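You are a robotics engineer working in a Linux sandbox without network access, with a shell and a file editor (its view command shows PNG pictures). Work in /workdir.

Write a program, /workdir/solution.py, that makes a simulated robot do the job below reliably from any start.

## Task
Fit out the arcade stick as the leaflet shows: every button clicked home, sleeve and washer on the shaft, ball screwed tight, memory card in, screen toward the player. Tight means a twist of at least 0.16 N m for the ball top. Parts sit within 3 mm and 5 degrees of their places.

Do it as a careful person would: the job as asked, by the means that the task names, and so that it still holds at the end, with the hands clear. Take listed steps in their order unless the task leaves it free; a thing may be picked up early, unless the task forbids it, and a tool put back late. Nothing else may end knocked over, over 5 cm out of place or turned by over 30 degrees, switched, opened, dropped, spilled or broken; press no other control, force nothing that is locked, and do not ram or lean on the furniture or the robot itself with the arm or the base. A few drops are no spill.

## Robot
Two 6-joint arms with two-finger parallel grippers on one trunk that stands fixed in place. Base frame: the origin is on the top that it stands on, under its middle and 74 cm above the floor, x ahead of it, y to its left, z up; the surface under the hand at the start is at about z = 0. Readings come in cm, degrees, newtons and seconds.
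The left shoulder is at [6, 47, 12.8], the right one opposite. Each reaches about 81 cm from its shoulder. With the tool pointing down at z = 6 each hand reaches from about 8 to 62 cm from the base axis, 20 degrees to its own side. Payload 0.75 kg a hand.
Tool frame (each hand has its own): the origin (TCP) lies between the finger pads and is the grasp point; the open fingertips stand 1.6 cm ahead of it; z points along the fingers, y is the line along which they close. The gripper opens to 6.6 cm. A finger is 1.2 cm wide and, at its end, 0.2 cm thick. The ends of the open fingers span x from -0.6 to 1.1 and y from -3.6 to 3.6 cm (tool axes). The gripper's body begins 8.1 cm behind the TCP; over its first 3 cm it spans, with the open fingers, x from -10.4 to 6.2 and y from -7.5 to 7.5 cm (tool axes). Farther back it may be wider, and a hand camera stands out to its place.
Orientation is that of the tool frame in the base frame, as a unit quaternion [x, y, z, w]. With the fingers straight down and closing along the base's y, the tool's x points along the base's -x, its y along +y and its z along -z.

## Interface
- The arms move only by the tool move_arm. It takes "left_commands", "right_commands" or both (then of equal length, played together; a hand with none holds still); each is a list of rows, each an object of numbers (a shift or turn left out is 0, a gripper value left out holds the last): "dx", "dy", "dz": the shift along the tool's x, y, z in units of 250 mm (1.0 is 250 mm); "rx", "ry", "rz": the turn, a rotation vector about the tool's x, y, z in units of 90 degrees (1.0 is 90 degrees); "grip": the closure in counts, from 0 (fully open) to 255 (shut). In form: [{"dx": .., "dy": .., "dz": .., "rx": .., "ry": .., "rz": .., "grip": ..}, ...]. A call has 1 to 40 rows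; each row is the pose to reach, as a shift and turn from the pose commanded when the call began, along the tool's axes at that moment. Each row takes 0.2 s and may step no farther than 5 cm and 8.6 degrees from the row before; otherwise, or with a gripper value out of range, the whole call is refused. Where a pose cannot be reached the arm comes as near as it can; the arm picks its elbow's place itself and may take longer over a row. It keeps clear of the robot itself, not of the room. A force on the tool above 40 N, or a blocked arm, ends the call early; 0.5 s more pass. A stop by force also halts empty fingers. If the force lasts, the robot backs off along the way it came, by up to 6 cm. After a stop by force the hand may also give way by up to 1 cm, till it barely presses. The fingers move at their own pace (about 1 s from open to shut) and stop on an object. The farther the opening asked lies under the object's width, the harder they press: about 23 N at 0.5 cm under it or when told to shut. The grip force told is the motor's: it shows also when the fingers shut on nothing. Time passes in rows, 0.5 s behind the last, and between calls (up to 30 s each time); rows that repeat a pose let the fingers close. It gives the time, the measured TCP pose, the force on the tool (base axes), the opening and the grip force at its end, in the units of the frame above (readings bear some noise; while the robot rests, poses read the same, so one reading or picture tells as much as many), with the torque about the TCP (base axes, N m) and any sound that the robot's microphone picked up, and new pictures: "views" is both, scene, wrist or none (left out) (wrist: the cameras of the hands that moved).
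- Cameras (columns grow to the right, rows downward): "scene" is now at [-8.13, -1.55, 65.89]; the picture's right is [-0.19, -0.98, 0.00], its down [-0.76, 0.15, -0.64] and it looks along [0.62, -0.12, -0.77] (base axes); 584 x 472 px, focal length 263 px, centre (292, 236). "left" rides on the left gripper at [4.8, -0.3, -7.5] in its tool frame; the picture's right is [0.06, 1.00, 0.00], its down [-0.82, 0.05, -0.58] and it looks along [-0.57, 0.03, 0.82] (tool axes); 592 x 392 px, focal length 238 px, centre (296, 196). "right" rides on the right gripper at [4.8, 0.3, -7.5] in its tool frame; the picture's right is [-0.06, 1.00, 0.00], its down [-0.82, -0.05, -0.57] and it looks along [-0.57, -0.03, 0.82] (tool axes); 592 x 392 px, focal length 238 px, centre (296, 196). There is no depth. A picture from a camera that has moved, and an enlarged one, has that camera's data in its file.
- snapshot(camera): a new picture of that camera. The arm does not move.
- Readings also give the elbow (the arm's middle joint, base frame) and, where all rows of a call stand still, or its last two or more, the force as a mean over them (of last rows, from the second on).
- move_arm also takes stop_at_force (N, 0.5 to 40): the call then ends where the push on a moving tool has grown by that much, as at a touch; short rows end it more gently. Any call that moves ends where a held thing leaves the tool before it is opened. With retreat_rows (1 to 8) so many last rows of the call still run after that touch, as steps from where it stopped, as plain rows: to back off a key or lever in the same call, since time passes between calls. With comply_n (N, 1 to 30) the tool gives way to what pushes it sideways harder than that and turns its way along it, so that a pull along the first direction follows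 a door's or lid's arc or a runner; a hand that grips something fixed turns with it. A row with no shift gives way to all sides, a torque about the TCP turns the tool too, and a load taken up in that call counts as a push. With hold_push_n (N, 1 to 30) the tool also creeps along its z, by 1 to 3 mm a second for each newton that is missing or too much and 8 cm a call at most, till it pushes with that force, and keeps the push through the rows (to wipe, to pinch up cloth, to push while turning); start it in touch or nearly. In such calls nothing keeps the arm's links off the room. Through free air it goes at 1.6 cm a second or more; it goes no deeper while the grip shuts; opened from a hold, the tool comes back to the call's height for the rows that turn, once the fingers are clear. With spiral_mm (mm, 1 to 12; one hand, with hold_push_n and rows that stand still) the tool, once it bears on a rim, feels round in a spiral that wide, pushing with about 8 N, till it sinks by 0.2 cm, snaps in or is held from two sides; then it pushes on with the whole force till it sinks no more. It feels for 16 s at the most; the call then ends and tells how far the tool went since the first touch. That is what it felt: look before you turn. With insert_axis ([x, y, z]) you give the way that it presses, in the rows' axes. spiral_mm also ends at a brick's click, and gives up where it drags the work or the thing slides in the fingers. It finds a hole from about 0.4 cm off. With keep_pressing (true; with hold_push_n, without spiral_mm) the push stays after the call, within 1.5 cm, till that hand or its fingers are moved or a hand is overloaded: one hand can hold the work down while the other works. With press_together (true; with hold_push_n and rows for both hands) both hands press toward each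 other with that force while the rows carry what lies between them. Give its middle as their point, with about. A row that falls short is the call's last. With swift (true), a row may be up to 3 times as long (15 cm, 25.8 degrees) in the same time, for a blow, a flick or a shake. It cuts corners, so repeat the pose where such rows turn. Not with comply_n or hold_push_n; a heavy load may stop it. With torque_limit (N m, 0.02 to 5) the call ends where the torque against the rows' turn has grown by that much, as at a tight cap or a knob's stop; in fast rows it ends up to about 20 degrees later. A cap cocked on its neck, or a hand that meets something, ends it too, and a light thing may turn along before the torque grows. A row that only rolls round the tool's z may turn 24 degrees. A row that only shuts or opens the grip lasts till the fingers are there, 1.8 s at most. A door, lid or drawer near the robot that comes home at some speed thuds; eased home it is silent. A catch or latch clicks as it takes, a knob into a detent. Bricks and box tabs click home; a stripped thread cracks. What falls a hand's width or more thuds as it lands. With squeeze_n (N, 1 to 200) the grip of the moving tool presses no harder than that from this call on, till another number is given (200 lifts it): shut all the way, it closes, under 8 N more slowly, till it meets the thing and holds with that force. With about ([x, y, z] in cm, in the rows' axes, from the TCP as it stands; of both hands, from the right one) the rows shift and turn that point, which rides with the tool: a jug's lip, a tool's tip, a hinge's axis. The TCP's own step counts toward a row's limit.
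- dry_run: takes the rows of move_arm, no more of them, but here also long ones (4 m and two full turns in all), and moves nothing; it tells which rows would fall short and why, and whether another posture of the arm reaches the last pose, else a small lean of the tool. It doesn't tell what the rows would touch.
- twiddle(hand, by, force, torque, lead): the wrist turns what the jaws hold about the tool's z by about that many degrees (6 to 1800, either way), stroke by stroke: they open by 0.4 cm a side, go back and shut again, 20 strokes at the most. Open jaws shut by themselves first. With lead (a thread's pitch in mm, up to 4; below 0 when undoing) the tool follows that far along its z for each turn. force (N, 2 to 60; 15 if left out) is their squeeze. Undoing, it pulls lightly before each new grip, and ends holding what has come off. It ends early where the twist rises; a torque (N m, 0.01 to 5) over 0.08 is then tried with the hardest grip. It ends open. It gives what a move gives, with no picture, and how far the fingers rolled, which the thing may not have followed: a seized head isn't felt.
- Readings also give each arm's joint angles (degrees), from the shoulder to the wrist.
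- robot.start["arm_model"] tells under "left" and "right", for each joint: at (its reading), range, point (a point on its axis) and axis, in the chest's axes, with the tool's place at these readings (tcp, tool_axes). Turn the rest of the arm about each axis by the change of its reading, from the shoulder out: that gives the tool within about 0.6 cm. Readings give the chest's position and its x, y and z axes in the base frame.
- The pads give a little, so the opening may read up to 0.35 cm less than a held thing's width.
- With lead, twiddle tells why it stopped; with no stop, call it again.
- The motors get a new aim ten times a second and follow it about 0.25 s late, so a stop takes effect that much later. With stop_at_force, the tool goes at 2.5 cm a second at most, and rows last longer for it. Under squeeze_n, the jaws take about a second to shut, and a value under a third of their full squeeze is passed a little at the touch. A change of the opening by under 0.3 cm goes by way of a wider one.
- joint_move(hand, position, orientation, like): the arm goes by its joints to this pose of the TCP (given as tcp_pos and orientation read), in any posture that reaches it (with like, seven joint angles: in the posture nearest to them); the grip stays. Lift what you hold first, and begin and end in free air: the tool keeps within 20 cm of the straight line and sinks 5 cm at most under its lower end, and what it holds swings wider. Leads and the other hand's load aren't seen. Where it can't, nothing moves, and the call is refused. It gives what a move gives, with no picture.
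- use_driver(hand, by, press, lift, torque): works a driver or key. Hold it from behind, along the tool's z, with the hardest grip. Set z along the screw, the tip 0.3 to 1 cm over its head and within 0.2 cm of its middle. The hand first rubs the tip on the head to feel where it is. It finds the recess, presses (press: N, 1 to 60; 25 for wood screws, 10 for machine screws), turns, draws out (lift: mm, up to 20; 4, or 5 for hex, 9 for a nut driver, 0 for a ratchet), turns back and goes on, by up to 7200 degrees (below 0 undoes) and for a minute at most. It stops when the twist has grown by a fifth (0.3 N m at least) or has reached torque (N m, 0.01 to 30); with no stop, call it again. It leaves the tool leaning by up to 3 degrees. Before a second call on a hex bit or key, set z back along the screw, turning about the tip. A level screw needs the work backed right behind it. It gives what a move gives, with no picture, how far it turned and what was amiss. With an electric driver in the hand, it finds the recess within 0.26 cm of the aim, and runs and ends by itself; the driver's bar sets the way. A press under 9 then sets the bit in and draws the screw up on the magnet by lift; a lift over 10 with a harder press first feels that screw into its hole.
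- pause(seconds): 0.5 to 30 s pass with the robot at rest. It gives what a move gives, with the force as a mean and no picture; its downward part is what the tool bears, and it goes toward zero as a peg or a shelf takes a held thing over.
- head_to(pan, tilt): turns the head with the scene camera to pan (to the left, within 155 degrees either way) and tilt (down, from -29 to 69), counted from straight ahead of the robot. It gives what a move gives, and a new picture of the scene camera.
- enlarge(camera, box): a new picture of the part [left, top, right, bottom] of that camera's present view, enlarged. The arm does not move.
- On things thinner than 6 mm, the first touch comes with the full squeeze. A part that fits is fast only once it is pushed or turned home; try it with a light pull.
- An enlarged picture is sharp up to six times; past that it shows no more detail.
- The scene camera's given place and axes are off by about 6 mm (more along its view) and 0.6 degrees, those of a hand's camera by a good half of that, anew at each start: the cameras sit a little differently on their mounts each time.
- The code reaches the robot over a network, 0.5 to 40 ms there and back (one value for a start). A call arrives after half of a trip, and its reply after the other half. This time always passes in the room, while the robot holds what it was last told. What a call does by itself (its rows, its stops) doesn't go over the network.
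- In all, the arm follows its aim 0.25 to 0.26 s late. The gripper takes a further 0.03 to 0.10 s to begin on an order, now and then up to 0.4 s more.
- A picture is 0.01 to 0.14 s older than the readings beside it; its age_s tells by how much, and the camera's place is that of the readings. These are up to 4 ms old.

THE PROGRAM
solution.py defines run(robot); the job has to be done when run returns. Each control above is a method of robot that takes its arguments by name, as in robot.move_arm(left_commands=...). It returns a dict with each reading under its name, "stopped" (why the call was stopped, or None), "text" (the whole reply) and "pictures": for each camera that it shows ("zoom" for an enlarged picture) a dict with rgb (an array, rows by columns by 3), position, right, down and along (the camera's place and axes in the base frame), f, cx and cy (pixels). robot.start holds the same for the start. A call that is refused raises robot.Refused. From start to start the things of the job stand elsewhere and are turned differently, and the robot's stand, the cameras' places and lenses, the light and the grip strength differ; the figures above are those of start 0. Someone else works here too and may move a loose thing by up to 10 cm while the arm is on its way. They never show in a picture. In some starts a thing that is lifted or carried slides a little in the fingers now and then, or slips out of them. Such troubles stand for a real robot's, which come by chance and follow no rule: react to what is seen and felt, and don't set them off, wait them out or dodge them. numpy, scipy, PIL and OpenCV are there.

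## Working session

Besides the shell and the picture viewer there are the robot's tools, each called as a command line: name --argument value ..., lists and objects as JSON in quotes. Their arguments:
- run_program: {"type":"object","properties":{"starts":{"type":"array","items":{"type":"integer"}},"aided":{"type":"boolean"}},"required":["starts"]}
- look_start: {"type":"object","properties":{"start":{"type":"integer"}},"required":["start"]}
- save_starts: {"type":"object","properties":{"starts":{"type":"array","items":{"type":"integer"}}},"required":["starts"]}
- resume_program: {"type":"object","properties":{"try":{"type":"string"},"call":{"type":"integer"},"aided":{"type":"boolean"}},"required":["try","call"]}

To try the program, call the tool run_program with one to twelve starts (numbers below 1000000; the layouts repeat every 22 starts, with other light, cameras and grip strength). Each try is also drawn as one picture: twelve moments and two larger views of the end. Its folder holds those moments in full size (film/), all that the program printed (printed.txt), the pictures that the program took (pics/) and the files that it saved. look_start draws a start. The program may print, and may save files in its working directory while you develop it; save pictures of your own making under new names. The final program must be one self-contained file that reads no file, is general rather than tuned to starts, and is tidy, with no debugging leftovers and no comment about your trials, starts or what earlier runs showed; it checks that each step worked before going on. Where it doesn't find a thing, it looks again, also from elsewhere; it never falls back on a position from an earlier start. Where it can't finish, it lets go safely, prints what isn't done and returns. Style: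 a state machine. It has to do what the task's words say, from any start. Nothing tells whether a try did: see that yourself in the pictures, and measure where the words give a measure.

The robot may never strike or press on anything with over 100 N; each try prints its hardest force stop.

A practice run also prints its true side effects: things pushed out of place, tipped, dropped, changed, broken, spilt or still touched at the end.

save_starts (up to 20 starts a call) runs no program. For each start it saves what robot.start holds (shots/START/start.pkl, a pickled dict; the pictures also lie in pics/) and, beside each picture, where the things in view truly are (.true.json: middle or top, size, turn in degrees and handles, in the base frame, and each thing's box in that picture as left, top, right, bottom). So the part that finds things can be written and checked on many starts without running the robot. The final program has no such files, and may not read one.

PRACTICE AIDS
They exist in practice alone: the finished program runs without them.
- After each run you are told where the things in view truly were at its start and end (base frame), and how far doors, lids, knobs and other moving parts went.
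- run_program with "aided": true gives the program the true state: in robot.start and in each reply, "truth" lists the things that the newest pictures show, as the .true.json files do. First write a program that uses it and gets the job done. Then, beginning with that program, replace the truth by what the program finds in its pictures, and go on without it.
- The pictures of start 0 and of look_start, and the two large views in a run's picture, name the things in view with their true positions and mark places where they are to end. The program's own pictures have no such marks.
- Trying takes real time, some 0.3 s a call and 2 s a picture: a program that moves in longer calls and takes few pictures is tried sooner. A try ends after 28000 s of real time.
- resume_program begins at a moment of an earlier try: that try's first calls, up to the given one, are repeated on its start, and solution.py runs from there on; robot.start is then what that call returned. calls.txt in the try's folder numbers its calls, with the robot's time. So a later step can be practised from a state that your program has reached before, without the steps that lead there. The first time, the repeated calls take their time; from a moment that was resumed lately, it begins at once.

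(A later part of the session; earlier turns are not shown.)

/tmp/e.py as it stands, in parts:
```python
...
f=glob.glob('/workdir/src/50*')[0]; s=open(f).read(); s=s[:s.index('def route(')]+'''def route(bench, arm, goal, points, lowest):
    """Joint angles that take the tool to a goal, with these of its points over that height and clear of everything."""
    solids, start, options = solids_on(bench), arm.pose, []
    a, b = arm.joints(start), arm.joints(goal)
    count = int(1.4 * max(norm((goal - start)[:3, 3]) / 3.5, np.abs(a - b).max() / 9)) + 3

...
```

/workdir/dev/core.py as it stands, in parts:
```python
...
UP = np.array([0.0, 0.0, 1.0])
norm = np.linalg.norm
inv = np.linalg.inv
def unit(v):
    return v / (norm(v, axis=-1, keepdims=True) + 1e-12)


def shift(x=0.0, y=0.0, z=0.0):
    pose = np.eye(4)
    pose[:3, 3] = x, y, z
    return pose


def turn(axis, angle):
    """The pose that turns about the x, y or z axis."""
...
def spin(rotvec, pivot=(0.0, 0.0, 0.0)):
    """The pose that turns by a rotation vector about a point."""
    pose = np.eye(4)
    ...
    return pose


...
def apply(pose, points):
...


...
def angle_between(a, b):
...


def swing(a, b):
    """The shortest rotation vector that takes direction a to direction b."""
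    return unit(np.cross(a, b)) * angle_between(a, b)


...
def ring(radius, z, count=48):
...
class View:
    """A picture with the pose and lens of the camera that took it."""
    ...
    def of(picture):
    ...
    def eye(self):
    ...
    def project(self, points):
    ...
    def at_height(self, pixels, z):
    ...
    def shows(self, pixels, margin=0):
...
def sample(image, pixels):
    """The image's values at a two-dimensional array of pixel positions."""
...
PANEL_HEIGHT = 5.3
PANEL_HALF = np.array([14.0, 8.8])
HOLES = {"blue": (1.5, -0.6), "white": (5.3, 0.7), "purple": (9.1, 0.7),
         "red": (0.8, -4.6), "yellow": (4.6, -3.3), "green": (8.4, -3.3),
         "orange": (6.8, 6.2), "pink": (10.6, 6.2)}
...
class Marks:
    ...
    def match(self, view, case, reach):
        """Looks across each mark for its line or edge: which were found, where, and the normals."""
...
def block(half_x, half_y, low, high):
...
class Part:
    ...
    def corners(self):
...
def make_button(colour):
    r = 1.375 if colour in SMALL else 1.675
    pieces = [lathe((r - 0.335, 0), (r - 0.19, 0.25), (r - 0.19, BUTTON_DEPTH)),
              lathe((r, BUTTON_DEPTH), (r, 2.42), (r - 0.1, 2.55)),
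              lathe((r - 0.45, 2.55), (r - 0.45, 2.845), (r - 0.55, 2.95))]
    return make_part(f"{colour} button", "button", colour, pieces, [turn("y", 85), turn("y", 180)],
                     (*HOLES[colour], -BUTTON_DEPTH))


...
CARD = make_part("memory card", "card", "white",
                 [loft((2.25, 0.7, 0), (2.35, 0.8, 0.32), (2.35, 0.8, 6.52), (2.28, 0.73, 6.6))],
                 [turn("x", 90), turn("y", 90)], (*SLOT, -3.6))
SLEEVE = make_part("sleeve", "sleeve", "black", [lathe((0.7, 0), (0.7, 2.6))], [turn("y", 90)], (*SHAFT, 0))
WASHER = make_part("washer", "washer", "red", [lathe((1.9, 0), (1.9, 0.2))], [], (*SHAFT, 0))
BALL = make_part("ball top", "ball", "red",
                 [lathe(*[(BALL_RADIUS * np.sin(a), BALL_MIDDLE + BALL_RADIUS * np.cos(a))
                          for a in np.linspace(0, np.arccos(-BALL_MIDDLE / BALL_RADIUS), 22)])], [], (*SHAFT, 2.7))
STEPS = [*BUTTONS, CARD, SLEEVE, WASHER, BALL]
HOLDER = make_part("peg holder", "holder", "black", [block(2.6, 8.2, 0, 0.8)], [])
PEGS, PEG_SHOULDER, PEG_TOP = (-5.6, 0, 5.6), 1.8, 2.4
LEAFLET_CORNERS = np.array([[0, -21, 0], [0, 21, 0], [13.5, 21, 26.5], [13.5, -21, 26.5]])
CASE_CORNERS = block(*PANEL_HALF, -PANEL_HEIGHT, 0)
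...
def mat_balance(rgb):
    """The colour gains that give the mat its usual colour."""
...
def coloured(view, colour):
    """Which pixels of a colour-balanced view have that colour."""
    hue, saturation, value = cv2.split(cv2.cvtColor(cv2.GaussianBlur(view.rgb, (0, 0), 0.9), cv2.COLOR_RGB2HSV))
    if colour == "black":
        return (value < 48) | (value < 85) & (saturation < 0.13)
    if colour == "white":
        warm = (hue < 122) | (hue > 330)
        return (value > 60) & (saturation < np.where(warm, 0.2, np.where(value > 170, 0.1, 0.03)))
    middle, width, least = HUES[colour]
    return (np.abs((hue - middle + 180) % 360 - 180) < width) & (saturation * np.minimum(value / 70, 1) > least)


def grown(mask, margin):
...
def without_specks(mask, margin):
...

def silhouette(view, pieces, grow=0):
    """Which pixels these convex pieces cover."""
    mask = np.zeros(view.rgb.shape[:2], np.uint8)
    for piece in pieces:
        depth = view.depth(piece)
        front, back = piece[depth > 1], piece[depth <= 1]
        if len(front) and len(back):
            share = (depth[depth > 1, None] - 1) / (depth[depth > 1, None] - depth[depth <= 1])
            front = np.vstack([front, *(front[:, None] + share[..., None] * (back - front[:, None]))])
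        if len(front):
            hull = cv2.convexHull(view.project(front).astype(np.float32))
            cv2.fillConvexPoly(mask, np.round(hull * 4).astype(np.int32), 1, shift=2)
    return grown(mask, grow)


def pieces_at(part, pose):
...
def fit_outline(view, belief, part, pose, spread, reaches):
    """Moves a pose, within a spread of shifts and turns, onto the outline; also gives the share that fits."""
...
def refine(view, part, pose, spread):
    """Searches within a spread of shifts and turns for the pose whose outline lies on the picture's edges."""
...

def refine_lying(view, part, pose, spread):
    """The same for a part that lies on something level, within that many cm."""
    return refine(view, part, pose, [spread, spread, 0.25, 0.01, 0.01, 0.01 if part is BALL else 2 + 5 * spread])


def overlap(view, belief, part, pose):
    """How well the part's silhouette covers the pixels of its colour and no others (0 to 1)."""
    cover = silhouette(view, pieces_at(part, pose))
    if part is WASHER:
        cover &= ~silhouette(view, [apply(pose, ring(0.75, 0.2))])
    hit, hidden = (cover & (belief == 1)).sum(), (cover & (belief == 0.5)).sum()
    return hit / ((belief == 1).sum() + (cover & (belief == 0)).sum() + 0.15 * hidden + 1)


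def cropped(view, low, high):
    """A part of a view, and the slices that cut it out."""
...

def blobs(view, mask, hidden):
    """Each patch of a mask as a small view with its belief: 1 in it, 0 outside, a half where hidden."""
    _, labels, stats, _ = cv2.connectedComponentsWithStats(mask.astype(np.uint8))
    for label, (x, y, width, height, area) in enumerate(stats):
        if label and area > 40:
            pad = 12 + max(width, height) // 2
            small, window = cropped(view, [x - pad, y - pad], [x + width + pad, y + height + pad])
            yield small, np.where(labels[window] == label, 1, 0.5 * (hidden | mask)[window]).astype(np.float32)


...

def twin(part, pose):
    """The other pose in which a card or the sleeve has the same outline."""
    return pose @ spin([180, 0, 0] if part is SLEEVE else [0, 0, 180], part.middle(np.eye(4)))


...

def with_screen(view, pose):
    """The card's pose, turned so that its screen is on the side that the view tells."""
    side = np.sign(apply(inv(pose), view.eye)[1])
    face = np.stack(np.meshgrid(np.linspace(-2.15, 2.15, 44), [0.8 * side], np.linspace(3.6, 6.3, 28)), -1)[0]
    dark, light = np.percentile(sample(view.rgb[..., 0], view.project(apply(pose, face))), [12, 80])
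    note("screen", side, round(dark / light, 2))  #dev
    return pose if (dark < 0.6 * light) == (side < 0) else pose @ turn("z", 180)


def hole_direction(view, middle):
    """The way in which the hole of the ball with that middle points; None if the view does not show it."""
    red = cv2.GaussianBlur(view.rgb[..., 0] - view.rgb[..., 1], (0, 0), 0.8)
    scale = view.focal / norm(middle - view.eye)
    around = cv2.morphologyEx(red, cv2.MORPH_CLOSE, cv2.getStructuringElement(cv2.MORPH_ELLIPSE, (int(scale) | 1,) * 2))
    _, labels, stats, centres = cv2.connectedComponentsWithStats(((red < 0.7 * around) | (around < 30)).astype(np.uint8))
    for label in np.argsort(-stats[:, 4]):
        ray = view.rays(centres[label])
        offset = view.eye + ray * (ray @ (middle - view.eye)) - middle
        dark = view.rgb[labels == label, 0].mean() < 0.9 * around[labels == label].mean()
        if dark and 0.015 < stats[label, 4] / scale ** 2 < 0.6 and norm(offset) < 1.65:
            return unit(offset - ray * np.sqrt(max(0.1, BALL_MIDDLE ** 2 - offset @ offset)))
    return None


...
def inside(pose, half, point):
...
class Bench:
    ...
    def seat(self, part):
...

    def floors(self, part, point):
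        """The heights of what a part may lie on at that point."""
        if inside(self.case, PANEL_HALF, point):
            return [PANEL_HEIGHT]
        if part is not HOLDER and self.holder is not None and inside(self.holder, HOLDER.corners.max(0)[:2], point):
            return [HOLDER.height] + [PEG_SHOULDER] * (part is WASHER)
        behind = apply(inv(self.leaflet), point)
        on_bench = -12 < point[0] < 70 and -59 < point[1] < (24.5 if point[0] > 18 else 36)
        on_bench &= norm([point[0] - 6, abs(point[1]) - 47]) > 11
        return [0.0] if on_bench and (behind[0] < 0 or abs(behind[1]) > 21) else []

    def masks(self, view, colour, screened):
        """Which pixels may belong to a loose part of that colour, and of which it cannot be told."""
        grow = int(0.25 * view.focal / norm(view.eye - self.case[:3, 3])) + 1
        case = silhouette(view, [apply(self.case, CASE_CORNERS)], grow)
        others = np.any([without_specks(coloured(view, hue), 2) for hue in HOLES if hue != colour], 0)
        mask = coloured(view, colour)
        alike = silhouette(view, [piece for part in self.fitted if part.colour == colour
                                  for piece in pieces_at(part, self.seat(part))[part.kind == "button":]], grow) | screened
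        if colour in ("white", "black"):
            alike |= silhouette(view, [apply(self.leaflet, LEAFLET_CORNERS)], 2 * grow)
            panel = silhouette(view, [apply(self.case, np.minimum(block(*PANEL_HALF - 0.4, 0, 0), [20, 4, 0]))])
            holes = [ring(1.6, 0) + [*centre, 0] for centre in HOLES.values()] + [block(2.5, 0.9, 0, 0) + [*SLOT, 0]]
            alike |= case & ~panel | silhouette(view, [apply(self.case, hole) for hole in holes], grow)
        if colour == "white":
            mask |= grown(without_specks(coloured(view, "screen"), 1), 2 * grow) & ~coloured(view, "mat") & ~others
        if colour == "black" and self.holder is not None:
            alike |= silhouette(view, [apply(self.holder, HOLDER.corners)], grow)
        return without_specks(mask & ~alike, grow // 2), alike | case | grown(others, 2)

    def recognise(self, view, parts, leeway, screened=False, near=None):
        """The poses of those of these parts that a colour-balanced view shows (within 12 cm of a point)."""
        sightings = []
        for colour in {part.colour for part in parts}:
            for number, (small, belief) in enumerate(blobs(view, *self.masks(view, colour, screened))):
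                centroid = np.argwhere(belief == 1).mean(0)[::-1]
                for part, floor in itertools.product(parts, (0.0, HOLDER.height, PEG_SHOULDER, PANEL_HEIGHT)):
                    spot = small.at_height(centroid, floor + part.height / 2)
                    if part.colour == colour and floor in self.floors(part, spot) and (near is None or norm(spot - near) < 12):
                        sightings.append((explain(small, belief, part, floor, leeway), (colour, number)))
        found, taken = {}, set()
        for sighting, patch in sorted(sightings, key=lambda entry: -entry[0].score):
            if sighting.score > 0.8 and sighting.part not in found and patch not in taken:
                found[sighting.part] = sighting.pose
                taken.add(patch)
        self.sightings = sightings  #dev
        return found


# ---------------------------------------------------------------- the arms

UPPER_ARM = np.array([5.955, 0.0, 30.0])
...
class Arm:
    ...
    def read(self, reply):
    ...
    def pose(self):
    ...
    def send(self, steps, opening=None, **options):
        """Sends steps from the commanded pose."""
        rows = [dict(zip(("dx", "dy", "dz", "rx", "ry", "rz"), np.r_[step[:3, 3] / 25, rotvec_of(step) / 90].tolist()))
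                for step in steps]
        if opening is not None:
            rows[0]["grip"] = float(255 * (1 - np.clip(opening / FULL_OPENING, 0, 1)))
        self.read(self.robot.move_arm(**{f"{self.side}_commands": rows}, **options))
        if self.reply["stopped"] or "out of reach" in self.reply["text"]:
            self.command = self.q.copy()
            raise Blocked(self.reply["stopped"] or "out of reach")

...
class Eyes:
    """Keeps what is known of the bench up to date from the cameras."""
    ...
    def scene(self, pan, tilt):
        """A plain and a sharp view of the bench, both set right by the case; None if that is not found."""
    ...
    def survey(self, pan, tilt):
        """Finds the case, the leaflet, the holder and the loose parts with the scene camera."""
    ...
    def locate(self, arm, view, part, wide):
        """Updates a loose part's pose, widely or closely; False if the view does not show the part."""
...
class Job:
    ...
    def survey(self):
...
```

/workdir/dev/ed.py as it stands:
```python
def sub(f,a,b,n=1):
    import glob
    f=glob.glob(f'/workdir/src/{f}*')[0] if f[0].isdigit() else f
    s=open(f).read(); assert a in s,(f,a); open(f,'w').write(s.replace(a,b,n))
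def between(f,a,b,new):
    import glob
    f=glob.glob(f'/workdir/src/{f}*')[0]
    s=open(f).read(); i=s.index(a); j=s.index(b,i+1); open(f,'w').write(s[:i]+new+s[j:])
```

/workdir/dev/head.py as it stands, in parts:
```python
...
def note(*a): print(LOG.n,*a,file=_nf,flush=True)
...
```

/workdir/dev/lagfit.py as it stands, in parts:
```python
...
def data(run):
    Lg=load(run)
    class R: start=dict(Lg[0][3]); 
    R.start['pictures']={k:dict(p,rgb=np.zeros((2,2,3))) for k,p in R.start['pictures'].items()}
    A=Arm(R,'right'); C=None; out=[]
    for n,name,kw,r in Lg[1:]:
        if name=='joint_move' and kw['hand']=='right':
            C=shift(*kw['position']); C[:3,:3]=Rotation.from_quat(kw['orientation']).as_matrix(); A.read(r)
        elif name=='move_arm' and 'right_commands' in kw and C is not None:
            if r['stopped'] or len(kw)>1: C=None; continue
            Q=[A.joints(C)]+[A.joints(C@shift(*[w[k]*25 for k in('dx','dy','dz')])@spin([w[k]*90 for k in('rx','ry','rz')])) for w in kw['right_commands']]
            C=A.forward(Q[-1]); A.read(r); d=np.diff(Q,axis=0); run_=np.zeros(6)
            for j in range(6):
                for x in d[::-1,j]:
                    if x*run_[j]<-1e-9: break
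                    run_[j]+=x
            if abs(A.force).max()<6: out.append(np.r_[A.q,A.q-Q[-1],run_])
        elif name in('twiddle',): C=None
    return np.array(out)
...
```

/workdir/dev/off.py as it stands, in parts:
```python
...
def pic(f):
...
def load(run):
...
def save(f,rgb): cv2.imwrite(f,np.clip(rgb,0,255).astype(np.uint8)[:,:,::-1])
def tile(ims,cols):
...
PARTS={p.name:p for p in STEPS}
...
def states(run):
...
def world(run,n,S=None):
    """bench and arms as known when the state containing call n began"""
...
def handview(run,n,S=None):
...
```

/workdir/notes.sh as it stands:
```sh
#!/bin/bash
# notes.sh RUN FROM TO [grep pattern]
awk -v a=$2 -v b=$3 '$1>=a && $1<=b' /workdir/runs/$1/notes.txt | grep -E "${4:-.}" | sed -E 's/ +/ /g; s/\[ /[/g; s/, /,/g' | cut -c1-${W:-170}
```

```bash
cd /workdir && export W=135; ./notes.sh 031_start7 1100 1437 'examined|hole|choose|put |gripped'; cat > /tmp/a.py <<'E'
from off import *
for run in ('031_start1','031_start6'):
  k=0
  for n,name,kw,r in load('runs/'+run):
    if 'out of reach' in r['text']:
        k+=1
        if k<3: print(run,n,len(kw['right_commands']),r['right_tcp_pos'],r['right_joint angles'],r['text'][r['text'].index('head pan'):][:500].replace('\n',' | '))
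E
./py /tmp/a.py
```

```text
1112 hole [0.44 0.78 0.44] [([42.6,15.7,1.6],-28.0,117)]
1112 choose 10.8 right 3.7 [41.75 14.76 1.17 45.26 -25.61]
1122 gripped [0.04 -0.02 0.13 -0.76 -0.42] 3.36 3.49 hold [-1.31 0.06 1.24 -0.69 -64.72]
1132 put [44.89 -47.97 0.06 0.58 -27.19] [-0.46 -0.01 0.89]
1137 examined -104 [-0.46 -0.01 0.89] [([43.7,-48.6,1.7],-85.0,54)]
1137 choose 3.5 right 1.4 [43.54 -48.52 1.57 0.43 -20. ]
1145 gripped [-0.03 0.06 0.17 -0.33 0.37] 3.3 3.49 hold [-0.18 -0.05 2.21 -0.39 -7.57]
1202 put [44.15 -47.9 -0.07 0.41 -0.45] [-0.01 -0.01 1. ]
1219 examined -102 [-0.71 0.01 0.71] [([43.5,-48.0,1.7],-85.0,54)]
1219 choose 5.2 right 0.0 [43.35 -47.71 1.6 -0. -0. ]
1228 gripped [0.03 0.02 -0.02 -0.2 0.91] 3.17 3.5 hold [-1.05 0.27 1.56 -12.4 -44.2 ]
1238 put [44.5 -44.02 -0.11 -0.24 -13.7 ] [-0.24 0. 0.97]
1256 examined -146 [-0.7 -0.06 0.71] [([43.8,-44.1,1.7],-136.0,54)]
1256 choose 5.2 right 0.0 [43.64 -43.87 1.62 -0. -0. ]
1265 gripped [-0.17 0. 0.01 -0.14 1.4 ] 3.28 3.5 hold [-1.25 0.34 1.57 -12.66 -44.65]
1275 put [44.58 -43.98 -0.1 -0.4 -14.2 ] [-0.25 0.01 0.97]
1293 examined 145 [-0.7 -0.06 0.71] [([45.2,-44.1,1.6],156.0,0)]
1293 choose 5.2 right 0.0 [45.05 -43.84 1.49 -0. -0. ]
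1302 gripped [-0.11 0.12 0.02 -0.06 0.93] 3.25 3.5 hold [-1.21 0.19 1.59 -12.03 -44.33]
1313 put [44.45 -44.05 -0.15 -0.54 -13.25] [-0.23 0.01 0.97]
1331 examined 99 [-0.7 -0.06 0.71] [([44.7,-44.0,1.7],99.0,39)]
1331 choose 5.2 right 0.0 [44.44 -43.72 1.64 -0. -0. ]
1341 gripped [-0.06 0.07 -0.01 -0.15 1.29] 3.19 3.5 hold [-1.16 0.25 1.56 -12.44 -44.6 ]
1351 put [44.53 -43.99 -0.07 -0.45 -13.74] [-0.24 0.01 0.97]
1369 examined 59 [-0.7 -0.07 0.71] [([45.0,-43.5,1.7],25.0,54)]
1369 choose 5.2 right 0.0 [44.84 -43.15 1.66 -0. -0. ]
1380 gripped [-0.09 0.11 -0.06 -0.44 0.98] 3.19 3.5 hold [-1.19 0.22 1.52 -12.57 -44.27]
1390 put [44.49 -43.93 -0.11 -0.24 -13.87] [-0.24 0. 0.97]
1408 examined -9 [-0.7 -0.06 0.71] [([44.3,-44.1,1.7],-25.0,77)]
1408 choose 5.2 right 0.0 [44.21 -43.81 1.72 -0. -0. ]
1416 gripped [-0.12 0.08 0.07 -0.22 0.72] 3.21 3.5 hold [-1.21 0.24 1.65 -12.23 -44.07]
1426 put [44.43 -43.94 -0.08 -0.21 -13.63] [-0.24 0. 0.97]
1434 hole [0.89 0.44 0.14] [([44.0,-45.0,1.7],-33.0,100)]
1434 choose 9.7 right 1.9 [43.5 -44.89 1.61 8.81 -17.96]
031_start1 68 40 [41.05, -28.76, 14.64] [33.5, 38.0, 0.0, 59.8, -14.9, 125.4, 97.7] head pan, tilt: [-7.9, 54.0]
031_start1 69 8 [41.13, -28.87, 14.69] [33.5, 38.0, 0.0, 59.8, -15.2, 125.4, 97.7] head pan, tilt: [-7.9, 54.0]
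031_start6 361 24 [44.82, -48.08, 19.78] [-0.6, 30.0, 0.0, 59.2, -2.3, 125.3, 0.0] head pan, tilt: [-31.9, 62.0]
031_start6 370 24 [44.67, -48.33, 19.85] [-0.9, 29.5, 0.0, 59.9, -2.5, 125.0, -0.6] head pan, tilt: [-20.0, 57.9]
```

```bash
cd /workdir && cat > /tmp/a.py <<'E'
from off import *
import re
from collections import defaultdict
D=defaultdict(list)
for run in glob.glob('runs/027*')+glob.glob('runs/031*'):
    for l in open(run+'/notes.txt'):
        if m:=re.match(r'\d+ == (\w+) (.*) (left|right)',l): st,part=m[1],m[2]
        if m:=re.match(r'\d+ over_seat \[(.*)\] (.*)',l): last=(float(m[1].split()[2]),float(m[2]))
        if m:=re.match(r'\d+ check (\S+) \[\(\[.*, (.*)\], .*, (.*)\)',l):
            ok=abs(float(m[2])-{'n':4.6,'d':5.0,'e':6.6,'r':5.4,'p':9.7}[part[-1]])<0.15 and int(m[3])%180<5
            D[part.split()[-1],ok].append(last)
for k,v in sorted(D.items()): v=np.array(v); print(k,len(v),'h',np.percentile(v[:,0],[0,5,50,95,100]),'share',np.percentile(v[:,1],[0,5,25,50,100]))
ims=[]
for run,n,at in (('031_start1',128,(23.6,-40.8,1.6)),('031_start6',67,(21.8,-57.5,1.6)),('031_start7',120,(46.6,-23.4,1.6)),('027_start29',-20,(5.6,-8.4,3.3))):
    N=[int(m) for m in re.findall(r'(\d+) survey',open(f'runs/{run}/notes.txt').read()) if int(m)>n][0]
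    for k in range(N-3,N+1):
        v=View.of(pic(f'runs/{run}/my/{k:04d}_zoom.png')); c=v.project(np.array(at))
        if v.shows(c,10):
            v.rgb*=mat_balance(v.rgb); m=coloured(v,'white'); w,win=cropped(v,c-60,c+60); ims.append(cv2.resize(np.vstack([w.rgb,np.dstack([m[win]*255.]*3)]),None,fx=2.5,fy=2.5)); break
    else: print('not in view',run)
save('/tmp/m1.png',tile(ims,4))
E
rm -f /tmp/m?.png; ./py /tmp/a.py; W=130 ./notes.sh 031_start6 690 835 'locate True|choose|gripped'; cat dev/chk_survey.py | head -40
```

```text
('button', False) 48 h [-0.09  0.05  0.29  0.57  0.83] share [0.3  0.34 0.38 0.42 0.95]
('button', True) 73 h [-0.3  -0.15 -0.03  0.06  0.1 ] share [0.78 0.88 0.95 0.98 1.  ]
('card', True) 12 h [-0.03 -0.03  0.02  0.18  0.25] share [0.62 0.64 0.67 0.85 0.91]
('sleeve', True) 10 h [-0.45 -0.4  -0.09 -0.04 -0.04] share [0.64 0.65 0.72 0.8  0.88]
('top', True) 9 h [-0.16 -0.16 -0.11  0.01  0.05] share [0.78 0.8  0.84 0.89 0.95]
('washer', False) 2 h [0.33 0.36 0.58 0.8  0.83] share [0.38 0.39 0.42 0.46 0.53]
('washer', True) 7 h [-0.02 -0.01  0.04  0.12  0.14] share [0.89 0.9  0.94 0.95 0.97]
not in view 031_start7
not in view 027_start29
700 choose 9.1 right 5.6 [41.45 -47.32 1.82 40.78 32.27]
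703 locate True 0.53 0.53 [39.69 -45.45 0.59 -71.5 -54.65] [([41.1,-47.0,0.7],-142.0,90)]
710 gripped [0.42 1.21 1.8 2.8 0.65] 0.0 1.46 hold [1.35 1.22 3.05 1.6 -35.35]
712 choose 9.5 right 6.0 [41.22 -47.39 1.9 41.4 31.46]
714 locate True 0.61 0.61 [39.79 -45.5 0.64 71.68 54.43] [([41.1,-47.0,0.7],-142.0,90)]
722 gripped [0.41 0.92 1.61 2.11 -0.08] 0.0 1.46 hold [1.02 1.02 3.14 1.45 -36.35]
724 choose 9.7 right 6.3 [41.27 -47.47 1.92 41.27 31.63]
726 locate True 0.64 0.61 [39.71 -45.42 0.58 70.99 55.32] [([41.1,-47.0,0.7],-142.0,90)]
733 gripped [0.35 0.75 1.54 1.78 0.36] 0.0 1.46 hold [0.93 0.83 3.19 1.44 -36.35]
735 choose 9.6 right 6.2 [41.26 -47.46 1.91 41.2 31.73]
737 locate True 0.61 0.59 [39.77 -45.52 0.64 71.58 54.55] [([41.1,-47.0,0.7],-142.0,90)]
744 gripped [0.3 0.32 1.27 1.13 -0.38] 0.0 1.44 hold [0.49 0.51 3.29 0.91 -37.33]
746 choose 9.7 right 6.3 [41.27 -47.48 1.91 41.27 31.64]
748 locate True 0.67 0.67 [40.32 -44.87 0.58 70.82 55.53] [([41.7,-46.4,0.7],-142.0,90)]
754 gripped [0.34 0.31 1.27 0.32 -0.15] 0.0 1.44 hold [0.45 0.49 3.33 1. -37.83]
756 choose 9.0 right 5.5 [41.88 -46.92 1.91 40.93 32.07]
758 locate True 0.64 0.64 [40.73 -44.51 0.62 68.31 58.6 ] [([42.1,-46.0,0.7],-139.0,90)]
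764 gripped [0.21 0.37 0.83 -0.02 -0.04] 1.19 1.44 hold [0.17 0.41 2.98 0.88 -38.03]
786 choose 2.9 right 1.7 [40.84 2.34 1.81 8.66 -5. ]
788 locate True 0 0.3 [39.37 2.12 0.5 -0. -0.02] [([39.8,1.6,1.9],-86.0,0)]
795 choose 2.9 right 1.8 [40.88 2.34 1.75 8.66 -5. ]
797 locate True 0 0.25 [39.46 2.24 0.34 -0. -0. ] [([39.8,1.6,1.9],-86.0,0)]
804 choose 2.6 right 1.5 [40.62 2.17 1.77 8.66 -5. ]
806 locate True 0 0.28 [39.4 2.13 0.42 0. -0.01] [([39.8,1.6,1.9],-86.0,0)]
813 choose 3.9 right 2.8 [39.67 2.3 3.02 8.66 -5. ]
815 locate True 0.94 0.95 [39.02 1.76 1.96 -0.01 -0.01] [([39.8,1.6,1.9],-86.0,0)]
821 gripped [-0.06 -0.14 -0.27 -0.46 0.26] 3.67 3.8 hold [0.06 0.02 0.91 -0.03 9.49]
835 choose 6.3 right 5.2 [38.08 -0.35 2.52 10. -0. ]
from off import *
S=pickle.load(open('dev/surveys.pkl','rb')); ims=[]
key=lambda p:p.name.replace(' button','').replace('memory ','').replace(' top','')
for s,(v,c,T) in S.items():
    t0=time.time(); w=View.of(pic(f'runs/007_start{s}/my/0003_scene.png')); g=mat_balance(v.rgb); v.rgb=v.rgb*g; w.rgb=w.rgb*g
    fix=spin(0.6*swing(c[:3,2],UP),v.eye); c=fix@c; d=unit(c[:3,3]-v.eye); fix2=shift(*(d*(PANEL_HEIGHT-c[2,3])/d[2])); c=fix2@c; v.pose=w.pose=fix2@fix@v.pose
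    b=Bench(); b.case=levelled(c); b.leaflet=find_leaflet(w)
    h=b.recognise(v,[HOLDER],0.1); b.holder=h.get(HOLDER)
    F=b.recognise(v,STEPS,0.1); e0=c[:2,3]-T['case']['centre'][:2]
    print(s,f'{time.time()-t0:.1f}s case',e0,'leaf',b.leaflet[:2,3],'leaflet' in T and (b.leaflet[:2,3]-T['leaflet']['centre'][:2],round(heading(b.leaflet[:,0])-90-T['leaflet']['yaw'])),'holder',h and (b.holder[:2,3]-T['washer']['centre'][:2]-e0))
    o=''
    for p in STEPS:
        if p not in F: o+=f' {key(p)}:MISSING'; continue
        f=[x for x,k in b.sightings if x.pose is F[p]][0]; e=norm(p.middle(f.pose)[:2]-T[key(p)]['centre'][:2]-e0); patch=[k for x,k in b.sightings if x is f][0]
        riv=max([x.score for x,k in b.sightings if x is not f and (k==patch or x.part is p)]+[0])
        o+=f' {key(p)}:{f.score:.2f}'+(f'/{riv:.2f}' if riv>0.5 else '')+(f' ERR{e:.1f}' if e>0.35 else '')+(' TILT' if f.pose[2,2]<0.9 else '')+(f' yaw{(heading(f.pose[:,0])-T["card"]["yaw"]+90)%180-90:.0f}' if p is CARD else '')
    print('  ',o)
    if s<2:
        im=w.rgb.copy(); cv2.polylines(im,[w.project(apply(b.leaflet,LEAFLET_CORNERS)).round().astype(np.int32)],True,(255,0,0)); ims.append(im[:260])
save('/tmp/m1.png',tile(ims,2))
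```

View /tmp/m1.png

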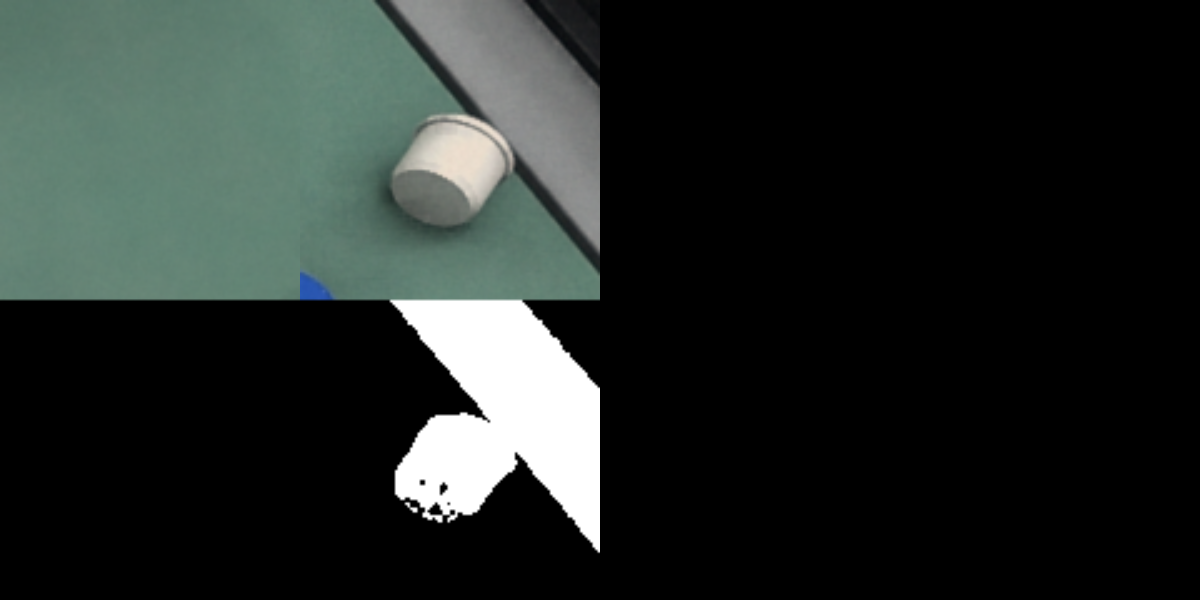

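```bash
cd /workdir && cat >> dev/off.py <<'E'
class Replay:
    """a robot that gives back the logged pictures from call n on"""
    def __init__(s,run,n): s.run,s.n=run,n-1
    def __getattr__(s,name):
        def call(**kw):
            s.n+=1; return {'pictures':{f.split('_')[-1][:-4]:pic(f) for f in glob.glob(f'runs/{s.run}/my/{s.n:04d}_*.png')}}
        return call
def truth_at(L,n,name):
    for m,_,_,r in L[:n+1][::-1]:
        for t in r.get('truth',[]):
            if name in t['name']: return t|{'n':m}
E
cat > /tmp/a.py <<'E'
from off import *
import re
ims=[]
for run,n,name in (('031_start1',140,'white button'),('031_start7',135,'white button'),('027_start29',0,'memory card'),('031_start6',790,'peg holder'),('031_start10',215,'green button')):
    N=[int(m) for m in re.findall(r'(\d+) survey',open(f'runs/{run}/notes.txt').read()) if int(m)>n][0]
    s,b,arms=world(run,N); L=load('runs/'+run); t=truth_at(L,N,name); print(run,N,t)
    E=Eyes(Replay(run,N-4),b); v=E.scene(0,0)[1]; E=Eyes(Replay(run,N-4),b); E.survey(0,0); part=PARTS.get(name,HOLDER)
    if part is HOLDER: b.recognise(v,[HOLDER],.1)
    print([(round(x.score,2),x.pose[:3,3]) for x,_ in b.sightings if x.part is part and x.pose is not None])
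    m,h=b.masks(v,part.colour,False); c=v.project(np.array(t['centre'])); w,win=cropped(v,c-130,c+130); ims.append(np.vstack([w.rgb,np.dstack([m[win]*255.,m[win]*255.,h[win]*200.])]))
save('/tmp/m1.png',tile(ims,5))
E
rm -f /tmp/m?.png; ./py /tmp/a.py
```

```text
031_start1 150 {'name': 'large white button', 'centre': [35.1, -24.2, 6.6], 'size': [3.3, 3.3, 3.0], 'yaw': -154.0, 'tilt': 64, 'foot_top_z': [4.4, 8.7], 'n': 150}
[(np.float64(0.77), array([44.72, -4.46,  0.  ])), (np.float64(0.39), array([4.2 , 1.78, 1.47])), (np.float64(0.22), array([ 0.63, -3.23,  1.48])), (np.float64(0.32), array([4.24, 2.79, 1.48])), (np.float64(0.42), array([-0.32,  5.9 ,  1.48]))]
031_start7 145 {'name': 'large white button', 'centre': [47.1, -23.4, 1.6], 'size': [3.3, 3.3, 3.0], 'yaw': 172.0, 'tilt': 84, 'foot_top_z': [-0.6, 3.8], 'n': 145}
[(np.float64(0.69), array([  5.78, -10.2 ,   1.5 ])), (np.float64(0.39), array([3.94, 1.29, 1.47])), (np.float64(0.26), array([ 0.53, -3.67,  1.48])), (np.float64(0.32), array([3.74, 2.3 , 1.48])), (np.float64(0.39), array([-0.7 ,  3.46,  1.48]))]
027_start29 7 {'name': 'memory card', 'centre': [5.6, -8.4, 3.3], 'size': [4.7, 1.6, 6.6], 'yaw': -109.0, 'tilt': 0, 'foot_top_z': [0.0, 6.6], 'n': 7}
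[(np.float64(0.61), array([ 43.19, -18.06,   0.  ])), (np.float64(0.31), array([ 23.31, -57.93,   0.  ])), (np.float64(0.27), array([ 14.98, -59.9 ,   2.35])), (np.float64(0.64), array([ 5.92, -8.41, -0.04])), (np.float64(0.51), array([ 1.63, -4.82,  2.36])), (np.float64(0.68), array([ 2.56,  0.28, -0.05]))]
031_start6 795 {'name': 'peg holder', 'centre': [39.8, 1.6, 1.2], 'size': [5.2, 16.4, 2.4], 'yaw': -86.0, 'tilt': 0, 'foot_top_z': [0.0, 2.4], 'n': 788}
[(np.float64(0.63), array([44.82,  2.53,  0.01])), (np.float64(0.73), array([35.06,  1.8 ,  0.03])), (np.float64(0.41), array([-1.41,  0.02, -0.01]))]
031_start10 225 {'name': 'large green button', 'centre': [26.3, -33.2, 1.6], 'size': [3.3, 3.3, 3.0], 'yaw': -55.0, 'tilt': 85, 'foot_top_z': [-0.9, 4.0], 'n': 225}
[(np.float64(0.59), array([ 26.96, -32.29,   1.46])), (np.float64(0.72), array([ 25.18, -34.52,   1.47]))]
```

View /tmp/m1.png

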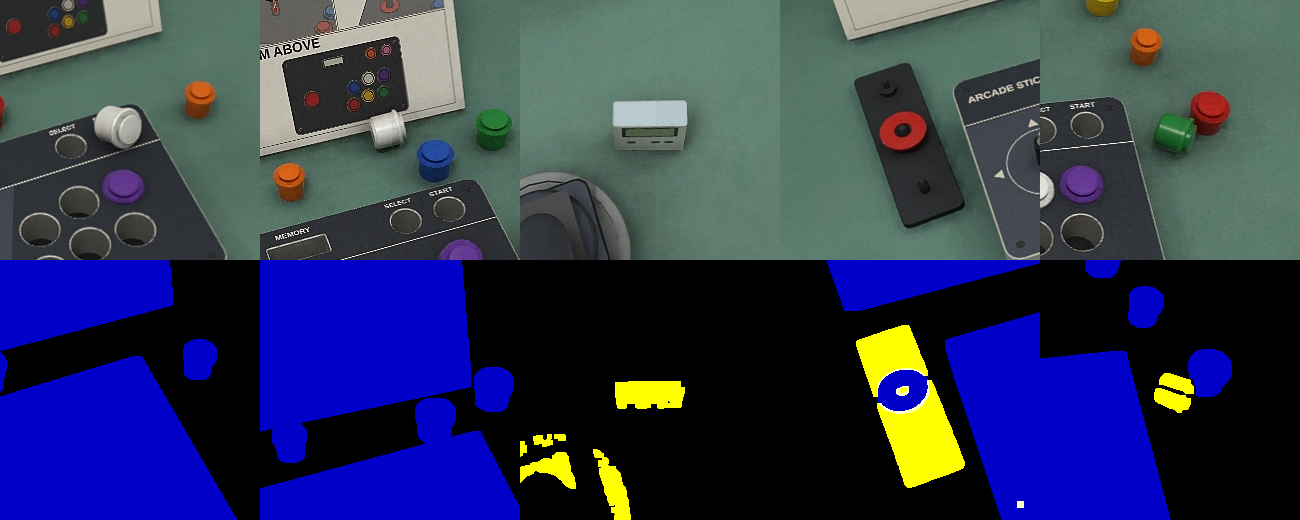

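```bash
cd /workdir && cat > /tmp/e.py <<'E'
from ed import *
sub('30','[turn("y", 85), turn("y", 180)],','[turn("y", a) for a in (85, 136, 180)],')
sub('30','''        warm = (hue < 122) | (hue > 330)
        return (value > 60) & (saturation < np.where(warm, 0.2, np.where(value > 170, 0.1, 0.03)))''','''        tinted = (hue < 122) | (hue > 330) | (hue > 180) & (value > 160)
        return (value > 60) & (saturation < np.where(tinted, 0.2, np.where(value > 170, 0.1, 0.03)))''')
between('30','def refine_lying(','def overlap(','''def play_of(part, pose):
    """By how many degrees a part may slant otherwise than in the pose in which it was recognised."""
    return 5 if part is WASHER and pose[2, 3] < 1.2 or part.kind == "button" and abs(pose[2, 2]) < 0.95 else 0.01


def refine_lying(view, part, pose, spread):
    """The same for a part that lies on something level, within that many cm."""
    slant = play_of(part, pose)
    return refine(view, part, pose, [spread, spread, 0.25, slant, slant, 0.01 if part is BALL else 2 + 5 * spread])


''')
between('30','def blobs(','def twin(','''def blobs(view, mask, hidden, gap):
    """Each patch of a mask, and each group of patches with small gaps, as a small view with its belief.

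    The belief is 1 in the patch, 0 outside it and a half where that cannot be told."""
    known = set()
    for margin in (0, gap):
        _, labels, stats, _ = cv2.connectedComponentsWithStats(grown(mask, margin).astype(np.uint8))
        for label, (x, y, width, height, _) in enumerate(stats):
            pad = 12 + max(width, height) // 2
            small, window = cropped(view, [x - pad, y - pad], [x + width + pad, y + height + pad])
            patch = (labels[window] == label) & mask[window]
            if patch.sum() > 40 and (x + margin, patch.sum()) not in known:
                known.add((x + margin, patch.sum()))
                patch = ~without_specks(~patch, gap)
                yield small, np.where(patch, 1, 0.5 * (hidden | mask)[window]).astype(np.float32)


@dataclass
class Sighting:
    score: float
    part: Part
    pose: np.ndarray


def explain(view, belief, part, floor, leeway):
    """The pose, lying on a level at that height, in which the part best explains a patch."""
    centroid = np.argwhere(belief == 1).mean(0)[::-1]
    area, guesses, rests = (belief == 1).sum(), [], list(part.rests)
    if part.kind == "button" and floor == PANEL_HEIGHT:  # it may lie aslant in the mouth of a hole
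        rests += [shift(z=1) @ turn("y", tilt) @ shift(z=-part.height / 2) for tilt in (30, 48, 66, 110, 132)]
    for rest in rests:
        middle = part.middle(rest)
        spot = view.at_height(centroid, floor + middle[2])
        span = 180 if part.kind in ("card", "holder") else 1 if abs(rest[2, 2]) > 0.9 else 360
        poses = [shift(*spot) @ turn("z", yaw) @ shift(*-middle) @ rest for yaw in range(0, span, 15)]
        if not 0.15 < area / (silhouette(view, pieces_at(part, poses[0])).sum() + 1) < 3:
            continue
        poses.sort(key=lambda pose: -overlap(view, belief, part, pose))
        guesses += [(pose, 0.0 if rest is part.rests[0] else 0.04) for pose in poses[:5 if part is CARD else 3]]
    best, wide = Sighting(0.0, part, None), max(4, 0.25 * area ** 0.5)
    for guess, doubt in guesses:
        spread = [2, 2, leeway, *[play_of(part, guess)] * 2, 30]
        pose, share = fit_outline(view, belief, part, guess, spread, (wide, wide / 2, 3, 2))
        doubt += 0.01 * ((part.middle(pose) - part.middle(guess))[2] / leeway) ** 2
        doubt += 0.01 * ((tilt_of(pose) - tilt_of(guess)) / 5) ** 2
        score = overlap(view, belief, part, pose) + 0.5 * share - doubt
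        if score > best.score:
            best = Sighting(score, part, pose)
    return best


''')
sub('10','def swing(a, b):','''def tilt_of(pose):
    return angle_between(pose[:3, 2], UP)


def swing(a, b):''')
between('30','def with_screen(','def hole_direction','''def with_screen(view, pose):
    """The card's pose, turned so that its screen is where the view shows it; None if it shows none."""
    face = np.stack(np.meshgrid(np.linspace(-2.15, 2.15, 44), [-0.8], np.linspace(3.6, 6.3, 28)), -1)[0]
    facing, shades = pose if apply(inv(pose), view.eye)[1] < 0 else twin(CARD, pose), []
    for option in (facing, facing @ spin([0, 180, 0], CARD.middle(np.eye(4)))):
        dark, light = np.percentile(sample(view.rgb[..., 0], view.project(apply(option, face))), [12, 80])
        shades.append((dark / light, option))
    note("screen", [round(float(shade), 2) for shade, _ in shades])  #dev
    shade, option = min(shades, key=lambda entry: entry[0])
    return option if shade < 0.6 else None


''')
between('30','    def floors(self','    def masks(','''    def floors(self, part, point):
        """The heights of what a part may lie on at that point."""
        if inside(self.case, PANEL_HALF, point):
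            return [PANEL_HEIGHT]
        if part is not HOLDER and self.holder is not None and inside(self.holder, HOLDER.corners.max(0)[:2], point):
            return [HOLDER.height] + [PEG_SHOULDER] * (part is WASHER)
        behind = apply(inv(self.leaflet), point)
        on_bench = -12 < point[0] < 70 and -59 < point[1] < (24.5 if point[0] > 18 else 36)
        on_bench &= norm([point[0] - 6, abs(point[1]) - 47]) > 11 and norm(point[:2]) > 6
        on_bench &= behind[0] < 0 or abs(behind[1]) > 21
        return [0.0] + [PEG_SHOULDER] * (part is WASHER and self.holder is None) if on_bench else []

''')
import glob
f=glob.glob('/workdir/src/30*')[0]; s=open(f).read(); s=s[:s.index('    def masks(')]+'''    def masks(self, view, colour, screened):
        """Which pixels may belong to a loose part of that colour, of which it cannot be told, and a small margin."""
        grow = int(0.25 * view.focal / norm(view.eye - self.case[:3, 3])) + 1
        case = silhouette(view, [apply(self.case, CASE_CORNERS)], grow)
        others = np.any([without_specks(coloured(view, hue), 2) for hue in HOLES if hue != colour], 0)
        mask = coloured(view, colour)
        fitted = [piece for part in self.fitted if part.colour == colour
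                  for piece in pieces_at(part, self.seat(part))[part.kind == "button":]]
        alike = silhouette(view, fitted, grow) | screened
        if colour in ("white", "black"):
            mat = coloured(view, "mat")
            panel = silhouette(view, [apply(self.case, block(*PANEL_HALF - 0.4, 0, 0))])
            leaflet = silhouette(view, [apply(self.leaflet, LEAFLET_CORNERS)], 2 * grow)
            alike |= (case | leaflet | ~hull_of(without_specks(mat, 2 * grow))) & ~panel
            if colour == "white":
                mask |= grown(without_specks(coloured(view, "screen"), 1), 2 * grow) & ~mat & ~others
                alike |= panel & (view.rgb[..., 1] < 110)
            else:
                dark = [apply(self.case, ring(1.6, 0) + [*centre, 0]) for centre in HOLES.values()]
                dark.append(apply(self.case, block(14, 2.5, 0, 0) + [0, 6.5, 0]))
                dark += [] if self.holder is None else [apply(self.holder, HOLDER.corners)]
                alike |= silhouette(view, dark, grow)
        return without_specks(mask & ~alike, grow // 2), alike | case | grown(others, 2), grow

    def recognise(self, view, parts, leeway, screened=False, near=None):
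        """The poses of those of these parts that a colour-balanced view shows (within 12 cm of a point)."""
        sightings = []
        for colour in {part.colour for part in parts}:
            for small, belief in blobs(view, *self.masks(view, colour, screened)):
                centroid = np.argwhere(belief == 1).mean(0)[::-1]
                for part, floor in itertools.product(parts, (0.0, HOLDER.height, PEG_SHOULDER, PANEL_HEIGHT)):
                    spot = small.at_height(centroid, floor + part.height / 2)
                    wanted = part.colour == colour and (near is None or norm(spot - near) < 12)
                    if wanted and floor in self.floors(part, spot):
                        sightings.append(explain(small, belief, part, floor, leeway))
        found = {}
        for seen in sorted((seen for seen in sightings if seen.score > 0.8), key=lambda seen: -seen.score):
            ray = unit(seen.part.middle(seen.pose) - view.eye)
            if seen.part not in found and all(norm(np.cross(ray, part.middle(pose) - view.eye)) > 2
                                              for part, pose in found.items() if part.colour == seen.part.colour):
                found[seen.part] = seen.pose
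        self.sightings = sightings  #dev
        return found


'''
open(f,'w').write(s)
sub('30','def silhouette(','''def hull_of(mask):
    hull = np.zeros(mask.shape, np.uint8)
    if mask.any():
        cv2.fillConvexPoly(hull, cv2.convexHull(cv2.findNonZero(mask.astype(np.uint8))), 1)
    return hull > 0


def silhouette(''')
E
./py /tmp/e.py
cat > dev/chk_all.py <<'E'
"""replays every survey (mode s) or wide locate (mode h) of some runs and compares with the truth"""
from off import *
import re
from multiprocessing import Pool
cv2.setNumThreads(1); core.note=lambda *a:None
def err(part,pose,t,e0=0):
    e=norm((part.middle(pose)-t['centre']-e0)[:2]); a=tilt_of(pose); tt=t['tilt']
    if part in(SLEEVE,CARD,WASHER): a,tt=min(a,180-a),min(tt,180-tt)
    return e,(0 if part is BALL else a-tt)
def job(run):
    S=states(run); L=load('runs/'+run); N=open(f'runs/{run}/notes.txt').read(); out=[]; done=set(); tot=0; t0=time.time(); k=0
    for n in map(int,re.findall(r'(\d+) survey True' if MODE=='s' else r'(\d+) locate True',N)):
        s,b,arms=world(run,n,S); part=PARTS[s['part']]; t=truth_at(L,n,part.name)
        if t is None: continue
        key=(part,tuple(np.round(t['centre'])),t['tilt']//10)
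        if key in done: continue
        done.add(key); k+=1
        if MODE=='s':
            b.loose={}; Eyes(Replay(run,n-4),b).survey(0,0); e0=b.case[:3,3]-truth_at(L,n,'case')['centre']
            if b.holder is None: out.append(f'{n} holder MISSING')
            for p in (STEPS if n<10 else [part]):
                t=truth_at(L,n,p.name); tot+=1
                if t is None or t['n']<n-4: out.append(f'{n} {p.name} hidden'+' BUT FOUND'*(p in b.loose)); continue
                if p not in b.loose: out.append(f"{n} {p.name} MISSING {t['centre']} {t['tilt']}"); continue
                e,a=err(p,b.loose[p],t,e0)
                if e>0.8 or abs(a)>10: out.append(f"{n} {p.name} e{e:.1f} a{a:.0f} {t['centre']} {t['tilt']}")
        else:
            v,b,A,s=handview(run,n,S); A.opening=6.6; ok=Eyes(None,b).locate(A,v,part,True); tot+=1
            e,a=err(part,b.loose[part],t)
            if not ok or e>1.8 or abs(a)>8: out.append(f"{n} {part.name} {'' if ok else 'MISSING'} e{e:.1f} a{a:.0f} {t['centre']} {t['tilt']}")
    return f'{run} {tot} ({(time.time()-t0)/max(k,1):.1f}s each)\n'+''.join('   '+o+'\n' for o in out)
MODE=sys.argv[1]
with Pool() as P_: print(''.join(P_.map(job,[os.path.basename(r) for a in sys.argv[2:] for r in sorted(glob.glob(f'runs/{a}*'))],1)))
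E
nproc; time ./py dev/chk_all.py s 027 031
```

```text
2
027_start0 12 (7.8s each)
   7 red button e39.7 a136 [43.9, -41.3, 1.5] 0
   7 ball top e39.5 a0 [47.7, -1.9, 1.6] 0
027_start10 13 (8.0s each)
   7 red button e34.6 a138 [27.0, -37.9, 1.5] 0
   7 sleeve MISSING [46.5, 3.3, 1.3] 0
   7 ball top e34.7 a0 [42.3, -6.8, 1.6] 0
   62 white button MISSING [55.8, -26.3, 1.9] 84
027_start2 12 (7.7s each)
027_start29 13 (6.2s each)
   7 red button e54.7 a136 [18.3, -37.8, 1.5] 0
   7 ball top e54.9 a0 [36.9, 13.8, 1.6] 0
027_start4 13 (5.9s each)
   7 red button e50.2 a135 [25.3, -30.2, 1.5] 0
   7 sleeve e0.6 a90 [49.4, -2.7, 1.3] 0
   7 ball top e50.4 a0 [51.5, 12.8, 1.6] 0
027_start6 12 (7.5s each)
   7 red button e51.1 a142 [40.6, -39.2, 1.5] 0
   7 memory card e1.6 a0 [44.9, -24.5, 3.3] 0
   7 ball top e51.1 a0 [27.4, 10.1, 1.6] 0
027_start8 12 (7.7s each)
027_start9 12 (7.3s each)
031_start1 26 (6.8s each)
   7 sleeve MISSING [22.8, 15.9, 1.3] 0
   260 green button e0.3 a-128 [24.5, -14.4, 6.3] 128
   310 green button e0.2 a-112 [26.0, -21.9, 6.3] 112
   424 red button e23.1 a-7 [30.1, -18.7, 6.4] 146
   1006 washer MISSING [25.2, -7.4, 5.4] 180
   1055 ball top e45.9 a0 [46.7, -47.4, 1.7] 54
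031_start10 25 (6.1s each)
   7 red button e34.6 a138 [27.0, -37.9, 1.5] 0
   7 sleeve e38.5 a90 [46.5, 3.3, 1.3] 0
   7 ball top e34.7 a0 [42.3, -6.8, 1.6] 0
   337 red button e17.7 a52 [26.5, -15.2, 6.9] 84
031_start3 29 (7.1s each)
   7 red button e43.5 a135 [50.7, -38.3, 1.5] 0
   7 ball top e43.7 a0 [42.2, 4.4, 1.6] 0
   152 blue button e0.1 a10 [26.6, -18.0, 6.2] 38
   261 green button e0.2 a-120 [23.8, -25.0, 6.3] 120
   297 green button e0.3 a-119 [23.7, -24.9, 6.3] 119
   338 yellow button MISSING [-52.8, -79.0, -72.4] 84
   392 red button e49.3 a52 [51.5, -44.0, 1.6] 84
   571 pink button MISSING [27.6, -26.0, 3.2] 180
   952 washer MISSING [26.5, -8.2, 6.1] 156
   992 ball top e63.3 a0 [42.2, 4.4, 1.6] 0
   1016 ball top e39.6 a0 [41.2, -19.6, 1.6] 131
031_start5 27 (7.0s each)
   158 blue button e0.1 a-180 [31.2, -9.8, 6.8] 180
   192 blue button e0.2 a-180 [27.4, -14.7, 6.3] 180
   373 green button hidden BUT FOUND
   434 yellow button hidden BUT FOUND
   490 red button hidden BUT FOUND
   586 pink button e0.4 a33 [34.4, -24.3, 6.2] 52
   757 memory card e1.7 a32 [43.2, -48.3, 2.3] 58
031_start6 26 (6.2s each)
   7 red button e51.1 a142 [40.6, -39.2, 1.5] 0
   7 ball top e51.1 a0 [27.4, 10.1, 1.6] 0
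   38 purple button e0.6 a19 [30.1, -24.6, 6.8] 91
   280 green button e0.1 a-97 [21.3, -17.4, 1.5] 180
   360 green button hidden BUT FOUND
   404 yellow button hidden BUT FOUND
   448 red button hidden BUT FOUND
   493 pink button hidden BUT FOUND
   562 orange button hidden BUT FOUND
   634 memory card hidden BUT FOUND
   886 ball top e0.8 a0 [47.6, 0.9, 2.4] 117
031_start7 25 (6.7s each)
   36 purple button e0.7 a89 [28.1, -22.3, 6.2] 47
   145 white button MISSING [47.1, -23.4, 1.6] 84
   197 blue button e0.2 a138 [38.8, -24.8, 1.5] 0
   327 green button e0.0 a73 [24.2, -21.7, 6.2] 37
   445 red button e30.7 a20 [23.4, -13.9, 6.3] 115
   559 pink button e3.2 a136 [33.9, -23.9, 4.7] 0
   670 memory card e0.9 a0 [31.9, -5.3, 7.7] 90

real	5m51.790s
user	11m16.853s
sys	0m9.874s
```

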